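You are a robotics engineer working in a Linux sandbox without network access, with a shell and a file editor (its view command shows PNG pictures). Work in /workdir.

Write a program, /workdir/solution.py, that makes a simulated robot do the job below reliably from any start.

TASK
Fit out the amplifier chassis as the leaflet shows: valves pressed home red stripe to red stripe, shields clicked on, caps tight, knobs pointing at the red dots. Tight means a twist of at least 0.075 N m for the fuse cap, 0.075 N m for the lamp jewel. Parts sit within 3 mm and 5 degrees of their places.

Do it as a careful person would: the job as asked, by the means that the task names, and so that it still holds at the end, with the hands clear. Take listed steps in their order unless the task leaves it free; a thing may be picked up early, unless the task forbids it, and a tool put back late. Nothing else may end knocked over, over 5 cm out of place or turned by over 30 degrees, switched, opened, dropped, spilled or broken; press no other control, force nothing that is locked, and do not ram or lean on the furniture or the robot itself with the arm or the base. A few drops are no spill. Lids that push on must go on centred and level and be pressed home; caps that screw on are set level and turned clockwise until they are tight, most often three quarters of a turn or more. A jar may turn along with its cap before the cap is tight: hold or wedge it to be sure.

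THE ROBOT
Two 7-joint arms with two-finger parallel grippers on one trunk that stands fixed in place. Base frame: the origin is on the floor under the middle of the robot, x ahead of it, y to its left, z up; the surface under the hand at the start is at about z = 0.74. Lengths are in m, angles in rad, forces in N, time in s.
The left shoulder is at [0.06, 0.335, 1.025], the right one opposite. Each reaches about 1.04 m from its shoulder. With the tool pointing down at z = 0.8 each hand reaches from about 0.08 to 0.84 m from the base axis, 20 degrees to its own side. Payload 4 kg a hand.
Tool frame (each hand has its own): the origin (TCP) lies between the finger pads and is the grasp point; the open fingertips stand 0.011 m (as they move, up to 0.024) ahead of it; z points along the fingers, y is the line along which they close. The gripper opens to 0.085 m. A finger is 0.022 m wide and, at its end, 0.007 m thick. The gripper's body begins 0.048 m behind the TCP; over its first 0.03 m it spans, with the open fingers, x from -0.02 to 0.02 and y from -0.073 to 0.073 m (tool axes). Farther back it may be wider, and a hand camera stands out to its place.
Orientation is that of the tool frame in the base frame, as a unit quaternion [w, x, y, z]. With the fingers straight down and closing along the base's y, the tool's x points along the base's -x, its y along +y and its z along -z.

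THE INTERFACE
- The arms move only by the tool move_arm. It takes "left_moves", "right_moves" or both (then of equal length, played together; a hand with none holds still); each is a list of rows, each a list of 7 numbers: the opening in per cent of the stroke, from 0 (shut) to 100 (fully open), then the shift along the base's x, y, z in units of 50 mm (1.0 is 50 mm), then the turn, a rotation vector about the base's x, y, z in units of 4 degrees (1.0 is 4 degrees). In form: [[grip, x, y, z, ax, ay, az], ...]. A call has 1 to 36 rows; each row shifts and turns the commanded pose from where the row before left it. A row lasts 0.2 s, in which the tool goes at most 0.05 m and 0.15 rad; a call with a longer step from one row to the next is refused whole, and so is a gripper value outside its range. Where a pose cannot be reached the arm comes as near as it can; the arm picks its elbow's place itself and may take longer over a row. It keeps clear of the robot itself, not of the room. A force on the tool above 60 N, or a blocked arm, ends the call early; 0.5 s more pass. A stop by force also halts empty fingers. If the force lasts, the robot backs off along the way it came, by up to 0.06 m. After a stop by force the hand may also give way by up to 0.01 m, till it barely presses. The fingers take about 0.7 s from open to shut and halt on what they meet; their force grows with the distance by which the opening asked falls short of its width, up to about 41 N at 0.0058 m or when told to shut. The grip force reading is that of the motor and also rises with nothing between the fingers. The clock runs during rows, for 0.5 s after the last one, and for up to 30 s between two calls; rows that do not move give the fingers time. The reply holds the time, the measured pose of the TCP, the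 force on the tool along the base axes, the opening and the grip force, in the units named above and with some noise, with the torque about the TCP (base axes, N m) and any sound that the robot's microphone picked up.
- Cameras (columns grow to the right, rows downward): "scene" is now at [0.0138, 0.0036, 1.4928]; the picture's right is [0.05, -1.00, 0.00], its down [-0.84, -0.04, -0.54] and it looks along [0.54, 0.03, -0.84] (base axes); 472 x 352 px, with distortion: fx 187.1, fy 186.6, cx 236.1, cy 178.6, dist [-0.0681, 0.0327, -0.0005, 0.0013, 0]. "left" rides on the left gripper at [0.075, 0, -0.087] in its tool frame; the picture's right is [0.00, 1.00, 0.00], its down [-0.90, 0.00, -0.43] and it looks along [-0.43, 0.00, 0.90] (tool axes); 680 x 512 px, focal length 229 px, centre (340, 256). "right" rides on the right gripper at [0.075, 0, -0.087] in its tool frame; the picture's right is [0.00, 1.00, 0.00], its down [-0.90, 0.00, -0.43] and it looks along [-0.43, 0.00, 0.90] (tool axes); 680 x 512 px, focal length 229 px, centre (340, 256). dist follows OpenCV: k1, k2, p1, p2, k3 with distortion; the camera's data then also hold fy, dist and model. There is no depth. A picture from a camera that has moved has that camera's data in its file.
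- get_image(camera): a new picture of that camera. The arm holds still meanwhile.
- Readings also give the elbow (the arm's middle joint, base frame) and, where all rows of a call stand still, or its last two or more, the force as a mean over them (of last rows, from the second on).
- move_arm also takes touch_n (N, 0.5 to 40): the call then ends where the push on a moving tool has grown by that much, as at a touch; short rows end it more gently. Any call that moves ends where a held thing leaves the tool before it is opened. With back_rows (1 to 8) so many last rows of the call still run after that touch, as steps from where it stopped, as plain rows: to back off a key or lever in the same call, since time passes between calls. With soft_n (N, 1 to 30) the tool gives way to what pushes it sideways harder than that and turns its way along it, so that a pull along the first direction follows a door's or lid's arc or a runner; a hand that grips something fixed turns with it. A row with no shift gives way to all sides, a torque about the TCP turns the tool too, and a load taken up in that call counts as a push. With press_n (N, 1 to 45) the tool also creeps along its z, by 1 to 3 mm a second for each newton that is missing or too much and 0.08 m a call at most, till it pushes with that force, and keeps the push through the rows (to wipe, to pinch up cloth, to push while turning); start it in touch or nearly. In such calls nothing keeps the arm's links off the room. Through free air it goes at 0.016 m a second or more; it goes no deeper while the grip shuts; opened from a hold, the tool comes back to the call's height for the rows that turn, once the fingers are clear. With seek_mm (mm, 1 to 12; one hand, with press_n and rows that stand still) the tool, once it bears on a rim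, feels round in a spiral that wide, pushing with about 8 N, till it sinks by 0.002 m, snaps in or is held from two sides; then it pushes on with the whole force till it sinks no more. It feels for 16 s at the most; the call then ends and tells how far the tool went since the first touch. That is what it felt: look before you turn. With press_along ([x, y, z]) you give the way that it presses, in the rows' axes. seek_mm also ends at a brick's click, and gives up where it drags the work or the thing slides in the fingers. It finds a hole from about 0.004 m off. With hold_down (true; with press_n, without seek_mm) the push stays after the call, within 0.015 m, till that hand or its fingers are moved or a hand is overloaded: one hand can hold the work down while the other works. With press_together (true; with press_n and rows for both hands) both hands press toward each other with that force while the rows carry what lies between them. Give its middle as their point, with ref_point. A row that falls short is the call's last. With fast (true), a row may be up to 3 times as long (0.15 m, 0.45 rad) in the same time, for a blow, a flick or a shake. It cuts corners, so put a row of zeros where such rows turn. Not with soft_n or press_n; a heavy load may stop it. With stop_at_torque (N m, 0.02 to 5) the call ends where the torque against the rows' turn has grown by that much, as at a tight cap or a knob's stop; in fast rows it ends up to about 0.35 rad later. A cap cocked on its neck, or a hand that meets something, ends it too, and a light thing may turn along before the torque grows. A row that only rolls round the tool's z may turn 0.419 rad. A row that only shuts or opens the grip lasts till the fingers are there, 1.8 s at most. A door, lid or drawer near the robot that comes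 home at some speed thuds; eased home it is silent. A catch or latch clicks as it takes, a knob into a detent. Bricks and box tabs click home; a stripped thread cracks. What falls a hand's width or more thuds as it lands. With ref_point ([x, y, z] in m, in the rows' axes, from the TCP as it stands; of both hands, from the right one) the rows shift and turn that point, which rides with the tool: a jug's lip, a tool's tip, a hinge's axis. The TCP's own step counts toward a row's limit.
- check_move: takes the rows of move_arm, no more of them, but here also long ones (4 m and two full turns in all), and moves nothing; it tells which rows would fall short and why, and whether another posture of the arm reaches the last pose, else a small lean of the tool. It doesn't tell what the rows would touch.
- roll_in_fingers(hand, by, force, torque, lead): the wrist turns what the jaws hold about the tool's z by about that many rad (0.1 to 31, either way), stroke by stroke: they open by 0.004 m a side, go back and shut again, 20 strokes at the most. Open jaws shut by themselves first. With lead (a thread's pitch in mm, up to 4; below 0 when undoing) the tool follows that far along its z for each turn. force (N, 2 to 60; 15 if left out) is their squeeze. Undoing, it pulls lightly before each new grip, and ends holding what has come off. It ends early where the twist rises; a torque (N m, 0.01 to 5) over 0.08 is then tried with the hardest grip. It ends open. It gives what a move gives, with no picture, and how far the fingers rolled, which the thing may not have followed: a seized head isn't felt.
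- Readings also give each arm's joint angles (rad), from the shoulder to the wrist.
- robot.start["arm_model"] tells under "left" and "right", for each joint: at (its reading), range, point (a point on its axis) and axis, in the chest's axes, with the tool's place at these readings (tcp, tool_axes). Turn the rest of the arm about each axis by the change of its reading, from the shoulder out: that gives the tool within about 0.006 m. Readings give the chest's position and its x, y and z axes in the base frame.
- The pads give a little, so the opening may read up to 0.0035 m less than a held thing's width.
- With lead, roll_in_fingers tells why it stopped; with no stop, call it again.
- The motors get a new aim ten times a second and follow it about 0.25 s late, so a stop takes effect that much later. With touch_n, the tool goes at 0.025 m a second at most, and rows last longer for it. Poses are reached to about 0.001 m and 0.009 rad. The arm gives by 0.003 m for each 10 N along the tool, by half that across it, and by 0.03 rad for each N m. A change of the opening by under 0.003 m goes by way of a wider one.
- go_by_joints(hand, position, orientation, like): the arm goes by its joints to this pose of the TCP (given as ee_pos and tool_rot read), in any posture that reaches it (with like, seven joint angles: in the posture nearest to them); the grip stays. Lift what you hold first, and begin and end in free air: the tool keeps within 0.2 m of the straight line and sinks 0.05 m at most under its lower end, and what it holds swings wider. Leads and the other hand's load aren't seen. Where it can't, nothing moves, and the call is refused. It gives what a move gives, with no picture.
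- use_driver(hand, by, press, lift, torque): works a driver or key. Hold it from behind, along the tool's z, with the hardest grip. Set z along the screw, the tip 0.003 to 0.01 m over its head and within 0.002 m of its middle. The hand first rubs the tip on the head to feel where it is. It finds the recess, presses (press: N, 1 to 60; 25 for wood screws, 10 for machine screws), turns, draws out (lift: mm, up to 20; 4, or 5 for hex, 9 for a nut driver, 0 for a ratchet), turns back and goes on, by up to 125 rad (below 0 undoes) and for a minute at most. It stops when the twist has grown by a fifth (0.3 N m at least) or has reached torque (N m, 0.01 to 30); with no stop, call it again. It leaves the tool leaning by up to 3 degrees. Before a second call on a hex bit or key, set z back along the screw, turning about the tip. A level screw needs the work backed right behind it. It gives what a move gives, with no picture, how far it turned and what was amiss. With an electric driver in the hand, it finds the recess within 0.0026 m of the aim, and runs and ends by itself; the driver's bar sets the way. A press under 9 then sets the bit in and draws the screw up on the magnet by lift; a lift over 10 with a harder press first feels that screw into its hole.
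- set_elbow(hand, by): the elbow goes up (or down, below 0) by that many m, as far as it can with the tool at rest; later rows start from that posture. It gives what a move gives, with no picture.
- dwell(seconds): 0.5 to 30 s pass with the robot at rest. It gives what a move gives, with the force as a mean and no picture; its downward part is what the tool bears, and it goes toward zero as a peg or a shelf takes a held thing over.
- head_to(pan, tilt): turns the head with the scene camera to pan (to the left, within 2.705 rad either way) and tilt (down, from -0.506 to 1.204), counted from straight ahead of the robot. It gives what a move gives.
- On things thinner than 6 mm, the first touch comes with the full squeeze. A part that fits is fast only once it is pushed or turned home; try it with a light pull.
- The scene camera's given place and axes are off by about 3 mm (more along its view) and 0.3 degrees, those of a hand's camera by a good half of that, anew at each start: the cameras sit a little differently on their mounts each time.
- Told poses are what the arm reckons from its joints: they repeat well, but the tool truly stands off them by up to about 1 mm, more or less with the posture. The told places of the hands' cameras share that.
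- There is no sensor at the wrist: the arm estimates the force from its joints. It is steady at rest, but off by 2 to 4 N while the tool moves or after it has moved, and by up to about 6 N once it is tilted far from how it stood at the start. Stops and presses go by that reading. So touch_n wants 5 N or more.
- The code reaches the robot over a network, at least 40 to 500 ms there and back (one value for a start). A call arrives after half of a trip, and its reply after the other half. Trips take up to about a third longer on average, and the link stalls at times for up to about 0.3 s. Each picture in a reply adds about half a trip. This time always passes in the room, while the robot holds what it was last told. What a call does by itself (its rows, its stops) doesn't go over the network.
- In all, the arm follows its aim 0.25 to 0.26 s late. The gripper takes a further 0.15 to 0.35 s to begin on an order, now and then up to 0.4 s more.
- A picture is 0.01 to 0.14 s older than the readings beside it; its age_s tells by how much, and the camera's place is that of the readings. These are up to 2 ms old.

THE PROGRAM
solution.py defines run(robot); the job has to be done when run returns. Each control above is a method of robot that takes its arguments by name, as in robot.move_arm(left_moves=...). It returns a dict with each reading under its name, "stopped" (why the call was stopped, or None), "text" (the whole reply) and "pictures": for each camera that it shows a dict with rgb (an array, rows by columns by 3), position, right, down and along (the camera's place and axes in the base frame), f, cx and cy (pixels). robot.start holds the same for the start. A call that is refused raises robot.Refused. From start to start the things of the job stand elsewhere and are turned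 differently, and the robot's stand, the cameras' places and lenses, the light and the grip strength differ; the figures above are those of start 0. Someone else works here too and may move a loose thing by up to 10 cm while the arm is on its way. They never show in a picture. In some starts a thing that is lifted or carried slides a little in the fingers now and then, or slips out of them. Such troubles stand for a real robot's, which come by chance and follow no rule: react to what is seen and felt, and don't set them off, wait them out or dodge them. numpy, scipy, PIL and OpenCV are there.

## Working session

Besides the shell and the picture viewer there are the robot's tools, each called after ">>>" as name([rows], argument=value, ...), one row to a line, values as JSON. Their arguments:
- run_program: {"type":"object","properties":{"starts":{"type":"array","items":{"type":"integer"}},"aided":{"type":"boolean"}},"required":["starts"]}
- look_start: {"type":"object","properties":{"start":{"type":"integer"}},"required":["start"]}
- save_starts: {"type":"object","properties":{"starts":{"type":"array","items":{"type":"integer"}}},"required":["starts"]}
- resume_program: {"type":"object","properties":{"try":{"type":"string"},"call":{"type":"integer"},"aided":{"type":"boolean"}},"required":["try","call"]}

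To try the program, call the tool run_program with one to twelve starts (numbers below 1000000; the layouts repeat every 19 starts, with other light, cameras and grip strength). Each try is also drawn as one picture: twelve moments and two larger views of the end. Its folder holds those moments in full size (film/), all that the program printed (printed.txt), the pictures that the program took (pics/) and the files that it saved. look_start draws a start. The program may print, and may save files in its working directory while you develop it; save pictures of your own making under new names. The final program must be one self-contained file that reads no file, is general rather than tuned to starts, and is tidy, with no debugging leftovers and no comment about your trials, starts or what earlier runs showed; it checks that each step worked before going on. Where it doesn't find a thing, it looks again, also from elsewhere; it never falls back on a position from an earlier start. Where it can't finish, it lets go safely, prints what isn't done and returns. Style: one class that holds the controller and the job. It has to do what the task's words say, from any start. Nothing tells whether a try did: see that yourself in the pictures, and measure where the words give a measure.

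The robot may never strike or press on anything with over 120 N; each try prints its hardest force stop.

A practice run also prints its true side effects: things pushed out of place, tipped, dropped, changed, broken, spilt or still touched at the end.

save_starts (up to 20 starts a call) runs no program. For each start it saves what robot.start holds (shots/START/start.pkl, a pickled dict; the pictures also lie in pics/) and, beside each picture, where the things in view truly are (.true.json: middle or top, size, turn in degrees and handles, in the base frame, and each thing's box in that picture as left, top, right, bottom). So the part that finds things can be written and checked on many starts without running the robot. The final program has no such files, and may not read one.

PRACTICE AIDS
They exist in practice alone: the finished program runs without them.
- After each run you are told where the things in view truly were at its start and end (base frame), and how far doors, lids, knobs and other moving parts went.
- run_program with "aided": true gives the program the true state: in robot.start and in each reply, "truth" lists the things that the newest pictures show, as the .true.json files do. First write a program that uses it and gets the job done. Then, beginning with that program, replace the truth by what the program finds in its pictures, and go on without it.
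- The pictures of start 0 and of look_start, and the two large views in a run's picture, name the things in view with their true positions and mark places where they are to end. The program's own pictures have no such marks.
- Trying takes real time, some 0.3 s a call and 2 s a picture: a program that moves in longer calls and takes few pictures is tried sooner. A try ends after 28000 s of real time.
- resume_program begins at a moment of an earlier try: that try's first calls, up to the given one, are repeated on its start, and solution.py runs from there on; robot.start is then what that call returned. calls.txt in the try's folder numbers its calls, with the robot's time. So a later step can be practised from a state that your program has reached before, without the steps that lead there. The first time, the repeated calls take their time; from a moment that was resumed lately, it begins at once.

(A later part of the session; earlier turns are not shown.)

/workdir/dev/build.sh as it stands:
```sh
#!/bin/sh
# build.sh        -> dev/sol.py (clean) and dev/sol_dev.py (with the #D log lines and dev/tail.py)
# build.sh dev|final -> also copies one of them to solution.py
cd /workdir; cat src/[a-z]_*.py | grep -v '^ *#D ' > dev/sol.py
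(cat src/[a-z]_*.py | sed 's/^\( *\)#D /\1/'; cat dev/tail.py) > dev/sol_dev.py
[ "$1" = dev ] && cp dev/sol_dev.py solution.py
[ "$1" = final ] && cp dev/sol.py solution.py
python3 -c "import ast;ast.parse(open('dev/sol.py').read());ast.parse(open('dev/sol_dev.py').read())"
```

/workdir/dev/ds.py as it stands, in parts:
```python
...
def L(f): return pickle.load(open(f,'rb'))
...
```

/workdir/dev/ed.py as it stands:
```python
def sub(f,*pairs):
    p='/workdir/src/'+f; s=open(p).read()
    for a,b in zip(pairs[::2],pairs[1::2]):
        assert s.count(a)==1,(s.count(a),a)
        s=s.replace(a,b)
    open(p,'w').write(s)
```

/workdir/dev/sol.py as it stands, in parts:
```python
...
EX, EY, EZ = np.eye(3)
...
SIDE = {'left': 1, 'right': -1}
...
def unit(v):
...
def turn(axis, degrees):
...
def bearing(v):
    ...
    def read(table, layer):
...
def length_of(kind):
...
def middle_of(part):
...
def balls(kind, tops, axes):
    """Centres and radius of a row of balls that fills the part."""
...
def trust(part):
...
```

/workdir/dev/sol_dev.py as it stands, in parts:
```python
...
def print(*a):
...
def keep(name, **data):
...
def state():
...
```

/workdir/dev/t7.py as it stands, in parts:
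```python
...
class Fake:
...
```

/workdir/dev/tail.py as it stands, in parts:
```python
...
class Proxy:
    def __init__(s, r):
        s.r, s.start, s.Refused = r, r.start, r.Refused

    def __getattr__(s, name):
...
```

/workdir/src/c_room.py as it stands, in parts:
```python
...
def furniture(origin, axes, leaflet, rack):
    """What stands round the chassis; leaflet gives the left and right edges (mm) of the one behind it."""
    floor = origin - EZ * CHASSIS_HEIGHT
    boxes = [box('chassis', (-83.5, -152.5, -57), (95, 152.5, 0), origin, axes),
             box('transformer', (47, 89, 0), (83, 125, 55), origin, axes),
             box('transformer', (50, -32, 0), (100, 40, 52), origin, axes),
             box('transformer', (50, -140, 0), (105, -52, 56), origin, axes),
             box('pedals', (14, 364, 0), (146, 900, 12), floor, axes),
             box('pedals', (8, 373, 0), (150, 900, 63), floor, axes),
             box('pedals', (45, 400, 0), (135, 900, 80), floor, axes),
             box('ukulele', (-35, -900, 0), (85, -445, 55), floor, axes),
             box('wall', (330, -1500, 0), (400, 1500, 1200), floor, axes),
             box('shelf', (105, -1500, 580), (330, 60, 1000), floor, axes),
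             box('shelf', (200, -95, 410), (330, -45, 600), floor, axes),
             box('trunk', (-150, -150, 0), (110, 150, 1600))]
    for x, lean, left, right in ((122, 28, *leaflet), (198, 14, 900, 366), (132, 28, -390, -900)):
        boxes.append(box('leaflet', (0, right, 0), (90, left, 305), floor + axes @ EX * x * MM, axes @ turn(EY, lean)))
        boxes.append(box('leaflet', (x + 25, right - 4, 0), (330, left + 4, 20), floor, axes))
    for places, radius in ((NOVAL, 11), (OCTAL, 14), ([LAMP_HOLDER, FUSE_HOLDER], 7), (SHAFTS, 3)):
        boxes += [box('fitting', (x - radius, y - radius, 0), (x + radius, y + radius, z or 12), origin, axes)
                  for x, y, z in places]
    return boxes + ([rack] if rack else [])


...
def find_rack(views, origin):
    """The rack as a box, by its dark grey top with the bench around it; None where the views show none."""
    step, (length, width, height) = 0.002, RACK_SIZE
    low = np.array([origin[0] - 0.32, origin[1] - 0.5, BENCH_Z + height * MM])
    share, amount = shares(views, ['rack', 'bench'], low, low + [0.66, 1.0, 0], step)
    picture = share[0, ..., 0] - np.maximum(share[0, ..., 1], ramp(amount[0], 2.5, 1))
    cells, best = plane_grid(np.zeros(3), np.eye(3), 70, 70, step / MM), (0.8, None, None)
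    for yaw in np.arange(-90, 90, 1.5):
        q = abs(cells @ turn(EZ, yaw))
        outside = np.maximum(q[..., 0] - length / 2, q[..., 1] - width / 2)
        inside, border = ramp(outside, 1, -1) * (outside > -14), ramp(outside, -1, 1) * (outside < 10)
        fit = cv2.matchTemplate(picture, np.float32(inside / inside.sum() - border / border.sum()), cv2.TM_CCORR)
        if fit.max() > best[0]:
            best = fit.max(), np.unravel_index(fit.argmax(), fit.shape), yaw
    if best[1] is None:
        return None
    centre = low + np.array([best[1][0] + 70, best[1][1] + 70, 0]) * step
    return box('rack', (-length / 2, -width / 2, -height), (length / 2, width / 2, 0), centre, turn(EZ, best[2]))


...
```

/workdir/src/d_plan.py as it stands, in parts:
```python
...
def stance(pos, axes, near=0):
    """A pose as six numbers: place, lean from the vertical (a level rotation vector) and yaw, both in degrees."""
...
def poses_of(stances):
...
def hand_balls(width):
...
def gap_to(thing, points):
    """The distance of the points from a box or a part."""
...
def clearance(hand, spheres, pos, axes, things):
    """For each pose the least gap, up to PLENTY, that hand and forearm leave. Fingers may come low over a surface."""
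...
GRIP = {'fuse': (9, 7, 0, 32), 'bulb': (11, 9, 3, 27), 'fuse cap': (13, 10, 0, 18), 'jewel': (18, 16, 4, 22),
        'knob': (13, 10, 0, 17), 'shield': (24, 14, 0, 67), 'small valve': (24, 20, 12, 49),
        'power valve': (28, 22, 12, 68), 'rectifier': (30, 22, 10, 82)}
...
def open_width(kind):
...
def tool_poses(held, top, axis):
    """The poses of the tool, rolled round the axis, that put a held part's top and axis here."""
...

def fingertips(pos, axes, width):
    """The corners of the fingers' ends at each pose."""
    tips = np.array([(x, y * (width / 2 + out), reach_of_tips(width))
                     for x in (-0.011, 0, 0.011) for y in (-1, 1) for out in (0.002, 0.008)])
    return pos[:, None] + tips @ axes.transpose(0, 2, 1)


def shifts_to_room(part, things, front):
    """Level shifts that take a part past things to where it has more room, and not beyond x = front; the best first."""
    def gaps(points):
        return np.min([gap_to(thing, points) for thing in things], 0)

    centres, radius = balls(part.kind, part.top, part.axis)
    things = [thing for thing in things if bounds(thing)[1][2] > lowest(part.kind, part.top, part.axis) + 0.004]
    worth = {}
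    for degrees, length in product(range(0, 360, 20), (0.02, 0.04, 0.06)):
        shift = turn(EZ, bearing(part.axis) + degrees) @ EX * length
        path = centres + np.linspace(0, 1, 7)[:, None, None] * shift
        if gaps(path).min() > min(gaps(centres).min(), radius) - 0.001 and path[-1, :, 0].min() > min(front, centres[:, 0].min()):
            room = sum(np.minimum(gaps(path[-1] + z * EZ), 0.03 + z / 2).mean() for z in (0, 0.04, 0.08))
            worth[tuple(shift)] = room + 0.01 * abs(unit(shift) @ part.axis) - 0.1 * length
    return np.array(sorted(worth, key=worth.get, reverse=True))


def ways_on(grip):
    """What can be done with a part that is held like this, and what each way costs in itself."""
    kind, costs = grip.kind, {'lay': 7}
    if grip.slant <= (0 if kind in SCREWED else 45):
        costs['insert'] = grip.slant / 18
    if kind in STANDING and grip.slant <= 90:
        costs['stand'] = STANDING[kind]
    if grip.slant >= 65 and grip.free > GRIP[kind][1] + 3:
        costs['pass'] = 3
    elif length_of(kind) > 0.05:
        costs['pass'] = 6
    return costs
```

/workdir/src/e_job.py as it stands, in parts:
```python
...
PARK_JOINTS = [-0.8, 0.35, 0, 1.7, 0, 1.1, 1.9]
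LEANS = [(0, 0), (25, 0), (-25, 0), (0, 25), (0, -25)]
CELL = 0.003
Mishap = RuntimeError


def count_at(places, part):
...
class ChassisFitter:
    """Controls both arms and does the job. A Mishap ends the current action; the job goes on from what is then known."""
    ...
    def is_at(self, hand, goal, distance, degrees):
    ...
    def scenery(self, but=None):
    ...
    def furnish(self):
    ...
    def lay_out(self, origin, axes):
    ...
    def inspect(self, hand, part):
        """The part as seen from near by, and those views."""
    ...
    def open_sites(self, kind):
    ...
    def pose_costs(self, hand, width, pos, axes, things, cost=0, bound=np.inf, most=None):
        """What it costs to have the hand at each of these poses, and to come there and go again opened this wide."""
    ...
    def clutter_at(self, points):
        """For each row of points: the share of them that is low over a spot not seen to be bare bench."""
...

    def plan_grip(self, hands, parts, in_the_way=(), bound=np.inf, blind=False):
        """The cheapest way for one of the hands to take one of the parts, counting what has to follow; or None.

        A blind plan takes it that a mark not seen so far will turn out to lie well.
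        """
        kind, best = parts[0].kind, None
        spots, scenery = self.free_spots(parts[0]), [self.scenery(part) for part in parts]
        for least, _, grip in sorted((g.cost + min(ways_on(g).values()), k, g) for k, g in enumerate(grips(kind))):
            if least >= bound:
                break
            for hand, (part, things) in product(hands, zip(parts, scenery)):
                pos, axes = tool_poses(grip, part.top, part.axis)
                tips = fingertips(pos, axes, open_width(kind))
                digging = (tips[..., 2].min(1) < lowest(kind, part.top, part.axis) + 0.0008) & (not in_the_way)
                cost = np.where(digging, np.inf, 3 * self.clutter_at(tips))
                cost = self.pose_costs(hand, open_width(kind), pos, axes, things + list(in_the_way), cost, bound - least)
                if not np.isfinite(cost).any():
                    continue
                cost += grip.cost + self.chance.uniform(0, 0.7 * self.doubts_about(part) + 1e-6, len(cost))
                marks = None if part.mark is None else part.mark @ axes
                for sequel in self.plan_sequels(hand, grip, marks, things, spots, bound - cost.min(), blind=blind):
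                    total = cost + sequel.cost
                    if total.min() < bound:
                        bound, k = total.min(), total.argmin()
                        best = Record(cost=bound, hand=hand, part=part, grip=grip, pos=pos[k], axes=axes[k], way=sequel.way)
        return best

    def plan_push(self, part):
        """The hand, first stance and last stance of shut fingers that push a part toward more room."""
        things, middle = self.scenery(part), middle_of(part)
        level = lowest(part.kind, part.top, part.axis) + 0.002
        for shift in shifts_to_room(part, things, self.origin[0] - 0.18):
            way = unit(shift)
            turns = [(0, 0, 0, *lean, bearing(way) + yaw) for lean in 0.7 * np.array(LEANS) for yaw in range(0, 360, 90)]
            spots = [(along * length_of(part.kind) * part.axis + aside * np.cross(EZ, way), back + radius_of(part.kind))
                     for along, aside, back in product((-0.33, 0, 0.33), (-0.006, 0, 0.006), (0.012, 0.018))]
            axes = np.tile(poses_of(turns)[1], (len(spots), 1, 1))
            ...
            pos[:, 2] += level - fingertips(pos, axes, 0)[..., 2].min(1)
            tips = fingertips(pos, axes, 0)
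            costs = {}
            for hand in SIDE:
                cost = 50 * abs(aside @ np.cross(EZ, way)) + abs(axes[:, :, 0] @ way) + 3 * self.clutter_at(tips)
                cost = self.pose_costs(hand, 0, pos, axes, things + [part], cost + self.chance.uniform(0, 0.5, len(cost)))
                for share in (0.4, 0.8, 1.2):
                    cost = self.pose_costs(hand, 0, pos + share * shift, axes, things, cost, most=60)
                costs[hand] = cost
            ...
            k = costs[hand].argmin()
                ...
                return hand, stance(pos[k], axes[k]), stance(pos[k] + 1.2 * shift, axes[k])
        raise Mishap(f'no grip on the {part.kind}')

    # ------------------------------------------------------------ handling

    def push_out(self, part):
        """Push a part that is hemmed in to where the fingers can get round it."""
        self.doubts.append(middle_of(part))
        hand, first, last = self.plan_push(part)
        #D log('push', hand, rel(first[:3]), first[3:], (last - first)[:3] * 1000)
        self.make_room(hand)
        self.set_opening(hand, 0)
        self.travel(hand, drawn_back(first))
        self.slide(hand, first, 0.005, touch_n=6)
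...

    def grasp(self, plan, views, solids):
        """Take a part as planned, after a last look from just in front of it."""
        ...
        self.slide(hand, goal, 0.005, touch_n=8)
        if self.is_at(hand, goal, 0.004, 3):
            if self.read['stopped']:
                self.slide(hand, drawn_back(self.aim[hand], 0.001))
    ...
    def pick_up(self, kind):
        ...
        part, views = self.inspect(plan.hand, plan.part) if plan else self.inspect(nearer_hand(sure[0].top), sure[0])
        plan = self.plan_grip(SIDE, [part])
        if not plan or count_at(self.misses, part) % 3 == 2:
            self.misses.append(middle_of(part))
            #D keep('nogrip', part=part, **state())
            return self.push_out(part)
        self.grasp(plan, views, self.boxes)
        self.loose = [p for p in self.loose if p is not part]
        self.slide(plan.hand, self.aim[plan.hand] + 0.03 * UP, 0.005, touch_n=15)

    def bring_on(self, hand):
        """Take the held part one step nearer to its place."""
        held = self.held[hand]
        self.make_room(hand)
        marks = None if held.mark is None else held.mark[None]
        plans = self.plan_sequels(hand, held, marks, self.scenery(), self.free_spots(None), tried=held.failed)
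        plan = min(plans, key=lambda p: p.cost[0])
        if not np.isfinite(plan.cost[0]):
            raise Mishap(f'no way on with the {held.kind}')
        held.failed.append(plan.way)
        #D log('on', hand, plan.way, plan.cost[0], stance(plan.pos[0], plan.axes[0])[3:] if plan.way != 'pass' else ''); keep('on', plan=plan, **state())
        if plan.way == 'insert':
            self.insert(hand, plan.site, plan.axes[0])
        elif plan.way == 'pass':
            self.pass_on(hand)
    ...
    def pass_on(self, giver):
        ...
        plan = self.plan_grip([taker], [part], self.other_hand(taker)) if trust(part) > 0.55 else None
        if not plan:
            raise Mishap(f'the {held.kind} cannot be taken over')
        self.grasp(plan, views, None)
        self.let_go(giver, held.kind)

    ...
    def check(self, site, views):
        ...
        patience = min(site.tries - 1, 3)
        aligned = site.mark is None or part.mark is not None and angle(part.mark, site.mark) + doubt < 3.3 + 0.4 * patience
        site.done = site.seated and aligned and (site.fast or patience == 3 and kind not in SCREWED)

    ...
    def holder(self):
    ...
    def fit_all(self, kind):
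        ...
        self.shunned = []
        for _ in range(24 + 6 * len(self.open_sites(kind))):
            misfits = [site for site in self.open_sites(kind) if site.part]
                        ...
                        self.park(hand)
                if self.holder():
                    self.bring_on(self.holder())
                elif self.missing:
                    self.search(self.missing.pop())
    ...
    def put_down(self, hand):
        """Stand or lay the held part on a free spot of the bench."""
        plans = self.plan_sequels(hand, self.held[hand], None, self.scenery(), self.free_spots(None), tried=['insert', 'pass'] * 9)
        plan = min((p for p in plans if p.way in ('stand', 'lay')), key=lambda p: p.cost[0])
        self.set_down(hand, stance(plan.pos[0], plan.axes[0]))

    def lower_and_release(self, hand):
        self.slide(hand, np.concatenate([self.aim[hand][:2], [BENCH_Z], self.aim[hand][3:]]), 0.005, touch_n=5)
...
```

View /workdir/v/a.png

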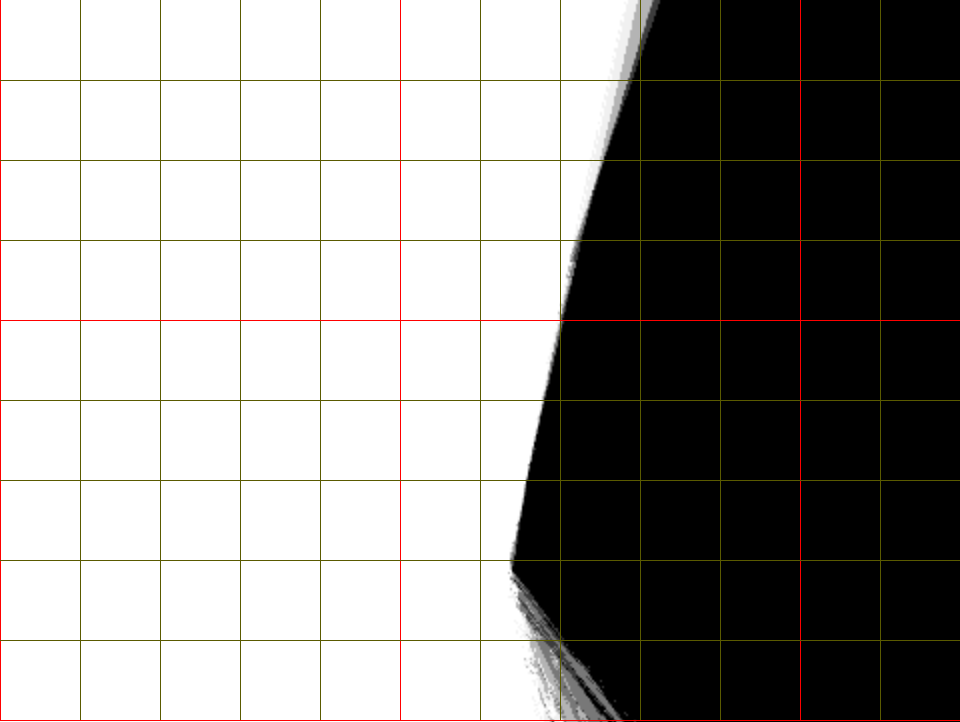

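```bash
cd /workdir/dev; export OMP_NUM_THREADS=1 OPENBLAS_NUM_THREADS=1; cat > e1.py <<'EOF'
from ed import sub
sub('c_room.py', "(146, 900, 12)", "(146, 900, 19)", "(8, 373, 0), (150, 900, 63)", "(8, 371.5, 0), (150, 900, 61)")
sub('d_plan.py',
"""    centres, radius = balls(part.kind, part.top, part.axis)
    things = [thing""", """    def room(points):
        return sum(np.minimum(gaps(points + z * EZ), 0.03 + z / 2).mean() for z in (0, 0.04, 0.08))

    centres, radius = balls(part.kind, part.top, part.axis)
    things = [thing""",
"""            room = sum(np.minimum(gaps(path[-1] + z * EZ), 0.03 + z / 2).mean() for z in (0, 0.04, 0.08))
            worth[tuple(shift)] = room + 0.01 * abs(unit(shift) @ part.axis) - 0.1 * length
    return np.array(sorted(worth, key=worth.get, reverse=True))
""", """            worth[tuple(shift)] = room(path[-1]) - room(centres) + 0.01 * abs(unit(shift) @ part.axis) - 0.1 * length
    return np.array([shift for shift in sorted(worth, key=worth.get, reverse=True) if worth[shift] > 0])
""",
"""def fingertips(pos, axes, width):""", """def grip_poses(grip, part, rolling):
    \"\"\"The tool's poses for this grip and their extra cost. A part that can roll may be taken a little off centre.\"\"\"
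    pos, axes = tool_poses(grip, part.top, part.axis)
    offsets = np.array([0, -0.0025, 0.0025] if rolling else [0])
    pos = pos + np.multiply.outer(offsets, axes[:, :, 1])
    return pos.reshape(-1, 3), np.tile(axes, (len(offsets), 1, 1)), np.repeat(300 * abs(offsets), len(axes))


def fingertips(pos, axes, width):""")
sub('e_job.py',
"in_the_way=(), bound=np.inf, blind=False):", "in_the_way=(), bound=np.inf, blind=False, tried=()):",
"""                pos, axes = tool_poses(grip, part.top, part.axis)
                tips = fingertips(pos, axes, open_width(kind))
""", """                pos, axes, cost = grip_poses(grip, part, abs(part.axis[2]) < 0.2 and not in_the_way)
                tips = fingertips(pos, axes, open_width(kind))
""",
"np.where(digging, np.inf, 3 * self.clutter_at(tips))", "np.where(digging, np.inf, cost + 3 * self.clutter_at(tips))",
"spots, bound - cost.min(), blind=blind):", "spots, bound - cost.min(), tried, blind):",
'''of shut fingers that push a part toward more room."""''', '''of shut fingers that push a part toward more room; or None."""''',
"""            turns = [(0, 0, 0, *lean, bearing(way) + yaw) for lean in 0.7 * np.array(LEANS) for yaw in range(0, 360, 90)]
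""", """            turns = [(0, 0, 0, *lean, bearing(way) + yaw) for lean in PUSH_LEANS for yaw in range(0, 360, 90)]
""",
"""        raise Mishap(f'no grip on the {part.kind}')

    # ---""", """        return None

    # ---""",
"LEANS = [(0, 0), (25, 0), (-25, 0), (0, 25), (0, -25)]\n", """LEANS = [(0, 0), (25, 0), (-25, 0), (0, 25), (0, -25)]
PUSH_LEANS = np.vstack([0.7 * np.array(LEANS), 1.2 * np.array(LEANS[1:])])
ASIDE = ['insert', 'pass'] * 9
""",
"tried=['insert', 'pass'] * 9)", "tried=ASIDE)",
"""        self.doubts.append(middle_of(part))
        hand, first, last = self.plan_push(part)
""", """        self.doubts.append(middle_of(part))
        push = self.plan_push(part)
        if not push:
            return self.clear_round(part)
        hand, first, last = push
""",
"""    def grasp(self, plan, views, solids):""", """    def clear_round(self, part):
        \"\"\"Pick up the nearest part that hems this one in, to set it aside.\"\"\"
        gaps = {k: gap_to(p, middle_of(part)) for k, p in enumerate(self.loose)
                if p is not part and p.kind in GRIP and trust(p) > 0.75}
        for other in [self.loose[k] for k in sorted(gaps, key=gaps.get) if gaps[k] < 0.03 + length_of(part.kind) / 2]:
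            plan = self.plan_grip(SIDE, [other], bound=22, tried=ASIDE)
            if plan:
                other, views = self.inspect(plan.hand, other)
                plan = self.plan_grip(SIDE, [other], bound=22, tried=ASIDE)
            if plan:
                self.doubts = []
                return self.take(plan, views)
        raise Mishap(f'no grip on the {part.kind}')

    def grasp(self, plan, views, solids):""",
"""        self.grasp(plan, views, self.boxes)
        self.loose = [p for p in self.loose if p is not part]
""", """        self.take(plan, views)

    def take(self, plan, views):
        self.grasp(plan, views, self.boxes)
        self.loose = [p for p in self.loose if p is not plan.part]
""",
"""        if self.is_at(hand, goal, 0.004, 3):
            if self.read['stopped']:""", """        if self.is_at(hand, goal, 0.0025 if self.read['stopped'] and plan.grip.slant > 60 else 0.004, 3):
            if self.read['stopped']:""",
"""                if self.holder():
                    self.bring_on(self.holder())
""", """                holder = self.holder()
                if holder and self.held[holder].kind == kind:
                    self.bring_on(holder)
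                elif holder:
                    self.put_down(holder)
""",
"range(24 + 6 * len(self.open_sites(kind)))", "range(36 + 6 * len(self.open_sites(kind)))",
"+ doubt < 3.3 + 0.4 * patience", "+ doubt < 2.5 + 0.6 * patience",
"""        plan = min((p for p in plans if p.way in ('stand', 'lay')), key=lambda p: p.cost[0])
""", """        plan = min((p for p in plans if p.way in ('stand', 'lay')), key=lambda p: p.cost[0])
        if not np.isfinite(plan.cost[0]):
            raise Mishap(f'no place for the {self.held[hand].kind}')
""")
EOF
python e1.py; cd ..; sh dev/build.sh dev; cd dev; cat > q33.py <<'EOF'
from t7 import *
np.set_printoptions(precision=0,suppress=True,linewidth=200)
def restore(f):
    S=L(f); j=ChassisFitter(Fake(0)); j.lay_out(S['origin'],S['axes']); vars(j).update({k:v for k,v in S.items() if k not in('troubles',)}); j.shunned=[]; j.doubts=[]; j.misses=[]; return j,S
def one(a):
    run,n=a; j,S=restore(glob.glob(f'/workdir/runs/{run}/[gn]*_{n}.pk')[0]); j.furnish(); part=S.get('part') or S['plan'].part; o=j.origin; t=time.process_time()
    p=j.plan_grip(SIDE,[part]); s=f'{run} {n} {part.kind} {(middle_of(part)-o)*1000} '
    if p: s+=f'grip {p.hand} {p.way} {p.cost:.1f} {stance(p.pos,p.axes)[3:]} off {(p.pos-middle_of(part))@p.axes[:,1]*1000:.1f} gap {clearance(p.hand,hand_balls(open_width(part.kind)),p.pos[None],p.axes[None],j.scenery(part))[0]*1000:.1f}'
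    q=j.plan_push(part)
    if q: s+=f' | push {q[0]} {(q[1][:3]-o)*1000} {q[1][3:]} {(q[2]-q[1])[:3]*1000}'
    for x in j.loose:
        if x is not part and x.kind in GRIP and trust(x)>.75 and gap_to(x,middle_of(part))<.03+length_of(part.kind)/2:
            p=j.plan_grip(SIDE,[x],bound=22,tried=ASIDE); s+=f' | aside {x.kind} {p and (p.way,round(p.cost,1))}'
    return s+f' {time.process_time()-t:.0f}s'
if __name__=='__main__':
    from multiprocessing import Pool
    for r in Pool(2).imap(one,[('020_start64',138),('020_start64',162),('020_start64',200),('020_start32',138),('020_start32',176),('020_start32',214),('020_start48',392),('020_start39',402)]): print(r,flush=True)
EOF
python q33.py
```

```text
020_start64 138 bulb [ 74. 338. -52.]  | push left [ 76. 343. -28.] [  30.    0. -156.] [ 19. -44.   0.] | aside rectifier ('lay', np.float64(8.0)) 4s
020_start64 162 bulb [ 73. 342. -52.]  | aside rectifier ('lay', np.float64(7.5)) 6s
020_start64 200 bulb [ 71. 348. -52.]  | aside rectifier ('lay', np.float64(7.5)) 5s
020_start32 138 bulb [ -5. 311. -52.]  | push right [-49. 310. -30.] [ -0. -30. -93.] [24. -1.  0.] | aside rectifier ('lay', np.float64(8.7)) 8s
020_start32 176 bulb [  6. 314. -52.]  | push left [-25. 320. -28.] [-18.  -0.  66.] [ 22. -10.   0.] | aside rectifier ('lay', np.float64(8.7)) 9s
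020_start32 214 bulb [ 13. 312. -52.]  | push left [ -2. 310. -28.] [-18.  -0. 102.] [70. 15.  0.] | aside rectifier ('lay', np.float64(8.7)) | aside small valve ('lay', np.float64(8.5)) 6s
020_start48 392 small valve [-104.  137.  -46.] grip right pass 9.6 [ -1. -20. -94.] off -2.5 gap 1.0 | push left [-86. 180. -28.] [-18.   0. -44.] [-50. -52.   0.] 2s
020_start39 402 small valve [-96. 157. -46.] grip right pass 12.6 [ -12.  -16. -125.] off -2.5 gap 1.3 | push left [-56. 181. -28.] [-18.  -0. -75.] [-70. -18.   0.] 2s
```

```bash
cd /workdir/dev; export OMP_NUM_THREADS=1 OPENBLAS_NUM_THREADS=1; cat > e1.py <<'EOF'
from ed import sub
sub('d_plan.py',
"""    worth = {}
    for degrees, length in product(range(0, 360, 20), (0.02, 0.04, 0.06)):
""", """    worth, in_hole = {}, gaps(centres).min() < radius - 0.005
    for degrees, length in () if in_hole else product(range(0, 360, 20), (0.02, 0.04, 0.06)):
""",
"""def grip_poses(grip, part, rolling):""", """def is_lying(part):
    return abs(part.axis[2]) < 0.2


def grip_poses(grip, part, rolling):""")
sub('e_job.py',
"abs(part.axis[2]) < 0.2 and not in_the_way", "is_lying(part) and not in_the_way",
"""    def push_out(self, part):
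        \"\"\"Push a part that is hemmed in to where the fingers can get round it.\"\"\"
        self.doubts.append(middle_of(part))
        push = self.plan_push(part)
        if not push:
            return self.clear_round(part)
        hand, first, last = push
""", """    def push_out(self, hand, first, last):
        \"\"\"Push a part that is hemmed in to where the fingers can get round it.\"\"\"
""",
"""        plan = self.plan_grip(SIDE, [part])
        if not plan or count_at(self.misses, part) % 3 == 2:
            self.misses.append(middle_of(part))
            #D keep('nogrip', part=part, **state())
            return self.push_out(part)
        self.take(plan, views)
""", """        plan = self.plan_grip(SIDE, [part])
        push = self.plan_push(part) if self.wants_push(part, plan) else None
        if plan and not push:
            return self.take(plan, views)
        #D keep('nogrip', part=part, **state())
        self.note_miss(part)
        if push:
            self.push_out(*push)
        else:
            self.clear_round(part)

    def wants_push(self, part, plan):
        \"\"\"Whether to push the part before gripping it. Where one means keeps failing, the others get their turn.\"\"\"
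        misses = count_at(self.misses, part) % 3
        if not plan:
            return misses < 2
        gap = clearance(plan.hand, hand_balls(open_width(part.kind)), plan.pos[None], plan.axes[None], self.scenery(part))
        return misses == (0 if is_lying(part) and gap[0] < 0.003 else 2)

    def note_miss(self, part):
        self.doubts.append(middle_of(part))
        self.misses.append(middle_of(part))
""",
"""        self.doubts.append(middle_of(part))
        self.misses.append(middle_of(part))
        self.shunned +=""", """        self.note_miss(part)
        self.shunned +=""")
import re
s=open('t7.py').read()
s=s.replace("""                    if not plan:
                        h,a,b=f.plan_push(parts[0]); f.push_out(parts[0]); parts[0].top=parts[0].top+(b-a)[:3]/1.2; s+=' PUSH'; continue
""","""                    part=plan.part if plan else parts[0]; push=f.plan_push(part) if f.wants_push(part,plan) else None
                    if push:
                        h,a,b=push; f.push_out(*push); part.top=part.top+(b-a)[:3]/1.2; s+=' PUSH'; continue
                    if not plan: s+=' NOGRIP'; break
""")
open('t7.py','w').write(s)
EOF
python e1.py; cd ..; sh dev/build.sh dev; cd dev;  time python t7.py dry "[1,2,3,5,7,8,10,11,13,14,16]" | cut -c1-300
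```

```text
1 cpu 12 sim 733 small valve:[stand] | knob: r0 stand 2.8 (1s)[stand]
2 cpu 30 sim 778 bulb: r90 pass 5.3 (0s)[pass [45. 11.] 0 insert 2.8] | power valve: l20 insert 2.7 (1s) | rectifier: l90 pass 9.3 (1s)[pass [-45.  -0.] 0 insert 1.2]
3 cpu 24 sim 840 bulb: r90 lay 9.5 (0s)[lay] r90 pass 5.2 (0s)[pass [45. 11.] 0 insert 2.6] | jewel: l45 stand 4.2 (2s)[stand] | rectifier: r90 pass 3.8 (1s)[pass [45. 11.] 0 insert 1.5]
5 cpu 17 sim 760 power valve: l90 pass 4.2 (0s)[pass [-45.   0.] 0 insert 1.5] | rectifier: l90 pass 8.7 (1s)[pass [-45.  -0.] 0 insert 1.0]
7 cpu 21 sim 753 bulb: PUSH l90 pass 6.4 (0s)[pass [-45.  11.] 0 insert 2.4] | rectifier: l90 pass 3.9 (0s)[pass [-45.  11.] 0 insert 0.9]
8 cpu 19 sim 738 jewel: r20 stand 3.4 (1s)[stand] | small valve: r90 pass 4.6 (1s)[pass [45. 11.] 0 insert 1.2] | knob: r20 stand 3.6 (2s)[stand]
10 cpu 17 sim 763 small valve: PUSH r90 pass 4.4 (1s)[pass [45.  0.] 0 insert 1.1]
11 cpu 13 sim 700 small valve: r45 stand 3.9 (1s)[stand] | knob: r0 insert 2.3 (0s)
13 cpu 22 sim 743 bulb: PUSH PUSH l90 pass 5.3 (0s)[pass [-45.  -0.] 0 insert 2.3] | small valve: l115 pass 4.7 (1s)[pass [-70.  -0.] 0 insert 1.3]
14 cpu 13 sim 696 rectifier: l20 insert 3.4 (1s)
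16 cpu 13 sim 690 rectifier: l90 pass 4.1 (1s)[pass [-45.  11.] 0 insert 0.8]
real	1m49.966s
user	3m16.609s
sys	0m3.366s
```

```bash
cd /workdir; python - <<'EOF'
s=open('dev/tail.py').read()
s=s.replace("""        s.r, s.start, s.Refused = r, r.start, r.Refused
""","""        s.r, s.start, s.Refused = r, dict(r.start), r.Refused
        if 'scene' not in (s.start.get('pictures') or {}):
            s.start['pictures'] = r.get_image(camera='scene')['pictures']
""")
open('dev/tail.py','w').write(s)
EOF
sh dev/build.sh dev; sed -n 196,201p runs/020_start64/calls.txt
```

```text
196 288.8 s move_arm
197 289.0 s get_image
198 289.4 s check_move
199 292.7 s move_arm
200 292.9 s get_image
201 296.5 s check_move
```

>>> resume_program(try="020_start64", call=199)

```text
start 64: the program ran to its end; ended at 2214 s after 1139 calls; force stops 0; side effects: none; picture: runs/021_start64/film.png
truly, at the start (base frame, m): fuse middle [0.34, 0.26, 0.76], turned -92.0 degrees; pilot bulb middle [0.539, 0.338, 0.745], turned 97.0 degrees; fuse cap middle [0.287, -0.153, 0.749], turned 112.0 degrees; lamp jewel middle [0.65, -0.3, 0.751], turned -8.0 degrees; small valve middle [0.455, 0.204, 0.782], turned -127.0 degrees; small valve middle [0.399, 0.258, 0.782], turned -32.0 degrees; small valve middle [0.397, 0.206, 0.782], turned -72.0 degrees; valve shield middle [0.554, -0.205, 0.773], turned -96.0 degrees; valve shield middle [0.525, -0.288, 0.773], turned 108.0 degrees; valve shield middle [0.508, -0.19, 0.773], turned -92.0 degrees; power valve middle [0.665, 0.295, 0.781], turned -53.0 degrees; power valve middle [0.513, 0.202, 0.787], turned -147.0 degrees; rectifier valve middle [0.48, 0.325, 0.757], turned 113.0 degrees; amplifier knob middle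 [0.325, -0.083, 0.748], turned -67.0 degrees; amplifier knob middle [0.476, -0.254, 0.748], turned -18.0 degrees; amplifier knob middle [0.383, -0.206, 0.748], turned -75.0 degrees
truly, at the end (base frame, m): fuse cap middle [0.407, -0.122, 0.823], turned 164.0 degrees; lamp jewel middle [0.407, -0.072, 0.818], turned -76.0 degrees; valve shield middle [0.465, 0.08, 0.83], turned 14.0 degrees; valve shield middle [0.465, 0.035, 0.83], turned 89.0 degrees; valve shield middle [0.465, 0.125, 0.83], turned -32.0 degrees; power valve middle [0.465, -0.018, 0.838], turned -90.0 degrees; power valve middle [0.465, -0.068, 0.838], turned -90.0 degrees; rectifier valve middle [0.465, -0.122, 0.845], turned -90.0 degrees; amplifier knob middle [0.407, 0.072, 0.807], turned -90.0 degrees; amplifier knob middle [0.407, -0.02, 0.807], turned -91.0 degrees; amplifier knob middle [0.407, 0.118, 0.807], turned -90.0 degrees; amplifier knob middle [0.407, 0.026, 0.807], turned -91.0 degrees; machine head middle [0.373, -0.628, 0.746], turned -82.0 degrees; tuning button middle [0.327, -0.568, 0.744], turned -75.0 degrees; machine head middle [0.373, -0.699, 0.746], turned -100.0 degrees; tuning button middle [0.326, -0.506, 0.744], turned -90.0 degrees
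all parts are fitted
```

```bash
cd /workdir; awk -F'#' '$1<1000' runs/021_start64/log.txt | grep -vE 'survey|thumb|glimpse|  check|  >' | cut -c1-140 | head -40; grep -E '!!' runs/021_start64/log.txt | cut -c1-120
```

```text
324#19 calibrated left 6 [-0.8  0.9 -2.  -1.9  1.5 -0.8] [464.5   0.3 796.9] 0.05
378#61    rectifier[ 14 325 -38]90/1.14 small valve[-10 204 -14]0/1.08 power valve[201 295 -15]0/1.04 power valve[ 48 202  -9]0/1.02 small v
412#81 calibrated right 6 [-2.1  0.4  0.3  0.4  1.6  0.4] [464.2  -0.  795.9] 0.05
472#125   unwind right [-0.209, 0.426, 0.827, 1.703, -0.337, 1.162, 2.875]
476#126   unwound right [-0.955, 0.361, -0.223, 1.679, 0.086, 1.112, 2.452]
493#138 seen left bulb@[ 71 349 -52] tilt 90 tr 0.93 sg inf was 0.84
518#150 seen left rectifier@[ 14 326 -38] tilt 90 tr 1.06 mark None sg inf was 1.11
518#150 grasp left slant 90 lay 7.48 [   0.     0.  -156.7]
532#158   shut 35.30 22.90 off [-0.2 -0.3  0.9] F [0.5, 1.2, -1.3]
542#162   down rectifier@[-145    0  -38] tilt 90 tr 1.00 mark None above -0.20
562#177 seen left bulb@[ 71 348 -52] tilt 90 tr 0.95 sg inf was 0.88
562#177 push right [ 46 341 -27] [  30.     0.  -133.5] [ 34.8 -33.    0. ]
618#206 search [ 79 288  11] bulb@[ 71 348 -52] tilt 90 tr 1.03
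632#218 seen left bulb@[ 71 348 -52] tilt 90 tr 0.97 sg inf was 1.03
632#218 !! bulb: no grip on the bulb
643#230 seen left bulb@[ 71 348 -52] tilt 90 tr 0.91 sg inf was 0.97
643#230 push left [ 46 346 -28] [ 17.5   0.  136.9] [ 35.  -32.8   0. ]
690#256 search [ 80 301  15] bulb@[ 80 347 -52] tilt 90 tr 0.98
712#268 seen left bulb@[ 80 347 -52] tilt 90 tr 0.93 sg inf was 0.98
712#268 push left [ 57 346 -28] [  17.5    0.  -143.7] [ 42.7 -58.    0. ]
757#294 search [ 98 278  15] bulb@[ 95 327 -52] tilt 90 tr 1.04
781#312 search [ 80 347 -52] bulb@[ 95 328 -52] tilt 90 tr 1.03
805#325 seen left bulb@[ 95 327 -52] tilt 90 tr 1.00 sg inf was 1.03
805#325 grasp left slant 90 pass 5.40 [  -0.    -0.  -148.1]
819#333   shut 8.70 23.80 off [0.  0.4 0. ] F [2.5, -2.1, -1.4]
821#334 on left pass 3.60 
848#346   in air [-44.4  11.1  85.8] bulb@[-131   -1   56] tilt 44 tr 0.76 moved [ 0.1 -0.6  2.5]
848#346 grasp right slant 0 insert 1.72 [  43.1    7.2 -170.5]
860#353   shut 9.90 22.80 off [-0.1  0.2 -0.8] F [1.0, 0.2, -2.2]
867#357 on right insert 0.43 [-0.3  0.  90. ]
872#360   hover bulb@[-58 -72  37] tilt 0 tr 0.79 marks 2 [-0.1  0.1  0. ]
876#362   touch [0.2 0.9 0.4] False [0.7, 3.3, 0.8]
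878#363   press [0.8 1.3 0.1] False [-1.2, 0.3, 10.3]
881#364   seek [ 0.5 -0.1  0.6] True [-0.1, 3.6, 1.4]
892#374 check bulb@[-58 -72  14] tilt 0 tr 0.81 sg inf off [-0.2  0.   0. ] other 0.06 [-0.4  1.9 -0. ] 8.56 True
908#386 seen right fuse@[-125  260  -36] tilt 0 tr 0.73 sg inf was 0.87
908#386 grasp right slant 0 insert 0.53 [   0.    0. -110.]
925#394   shut 6.50 22.00 off [-0.1 -0.1 -0.3] F [1.6, 1.7, 0.5]
927#395 on right insert 0.41 [0.  0.3 0. ]
933#398   hover fuse@[ -58 -123   46] tilt 0 tr 0.79 marks 4 [-0.3  0.1  0. ]
632#218 !! bulb: no grip on the bulb
1953#960 !! knob: the knob seems to have been moved
2025#1010 !! knob: the knob is not plain to see
2214#1138 !! all parts are fitted
```

```bash
cd /workdir/dev; export OMP_NUM_THREADS=1 OPENBLAS_NUM_THREADS=1; cat > e1.py <<'EOF'
from ed import sub
sub('d_plan.py',
"""def ways_on(grip):""", """def glancing(part, pos, axes, shift):
    \"\"\"For each pose: how far (m) the shut fingers pass from the middle stretch of the part as they shift.\"\"\"
    fingers = hand_balls(0)[hand_balls(0)[:, 4] > 0, :3]
    points = pos[:, None] + fingers @ axes.transpose(0, 2, 1)
    cores = middle_of(part) + np.outer(np.linspace(-0.3, 0.3, 7), part.axis) * length_of(part.kind)
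    return np.linalg.norm(np.cross(points[:, :, None] - cores, unit(shift)), axis=-1).min((1, 2))


def ways_on(grip):""")
sub('e_job.py',
"""            tips = fingertips(pos, axes, 0)
            costs = {}
            for hand in SIDE:
                cost = 50 * abs(aside @ np.cross(EZ, way)) + abs(axes[:, :, 0] @ way) + 3 * self.clutter_at(tips)
                cost = self.pose_costs(hand, 0, pos, axes, things + [part], cost + self.chance.uniform(0, 0.5, len(cost)))
""", """            poor = (glancing(part, pos, axes, shift) / 0.0025) ** 2 + 50 * abs(aside @ np.cross(EZ, way)) + abs(axes[:, :, 0] @ way)
            poor += 3 * self.clutter_at(fingertips(pos, axes, 0)) + self.chance.uniform(0, 0.5, len(poor))
            costs = {}
            for hand in SIDE:
                cost = self.pose_costs(hand, 0, pos, axes, things + [part], poor, 9)
""")
s=open('q33.py').read()
s=s.replace("{(q[2]-q[1])[:3]*1000}'","{(q[2]-q[1])[:3]*1000} gl {glancing(part,*poses_of(q[1]),(q[2]-q[1])[:3])[0]*1000:.1f}'").replace("('020_start64',162),('020_start64',200),","('021_start64',177),('021_start64',230),('021_start64',268),")
open('q33.py','w').write(s)
EOF
python e1.py; cd ..; sh dev/build.sh dev; cd dev; python q33.py | sed 's/| aside.*)//'
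```

```text
020_start64 138 bulb [ 74. 338. -52.]  | push left [ 76. 343. -28.] [  30.    0. -156.] [ 19. -44.   0.] gl 3.2  5s
021_start64 177 bulb [ 71. 348. -52.]  | push left [ 47. 345. -28.] [  18.    0. -113.] [ 66. -29.   0.] gl 4.8 4s
021_start64 230 bulb [ 71. 348. -52.]  | push left [ 46. 346. -28.] [ 18.   0. 137.] [ 35. -33.   0.] gl 5.4 2s
021_start64 268 bulb [ 80. 347. -52.]  | push left [ 57. 346. -28.] [  18.    0. -144.] [ 43. -58.   0.] gl 4.8 1s
020_start32 138 bulb [ -5. 311. -52.]  | push right [-49. 310. -30.] [ -0. -30. -93.] [24. -1.  0.] gl 2.6  12s
020_start32 176 bulb [  6. 314. -52.]  | push left [-25. 320. -28.] [ -18.   -0. -114.] [ 22. -10.   0.] gl 2.4  12s
020_start32 214 bulb [ 13. 312. -52.]  | push left [ -2. 310. -28.] [-18.  -0. 102.] [70. 15.  0.] gl 2.1  8s
020_start48 392 small valve [-104.  137.  -46.] grip right pass 9.6 [ -1. -20. -94.] off -2.5 gap 1.0 | push left [-86. 180. -28.] [-18.   0. -44.] [-50. -52.   0.] gl 0.5 3s
020_start39 402 small valve [-96. 157. -46.] grip right pass 12.6 [ -12.  -16. -125.] off -2.5 gap 1.3 | push left [-56. 181. -28.] [-18.  -0. -75.] [-70. -18.   0.] gl 1.0 3s
```

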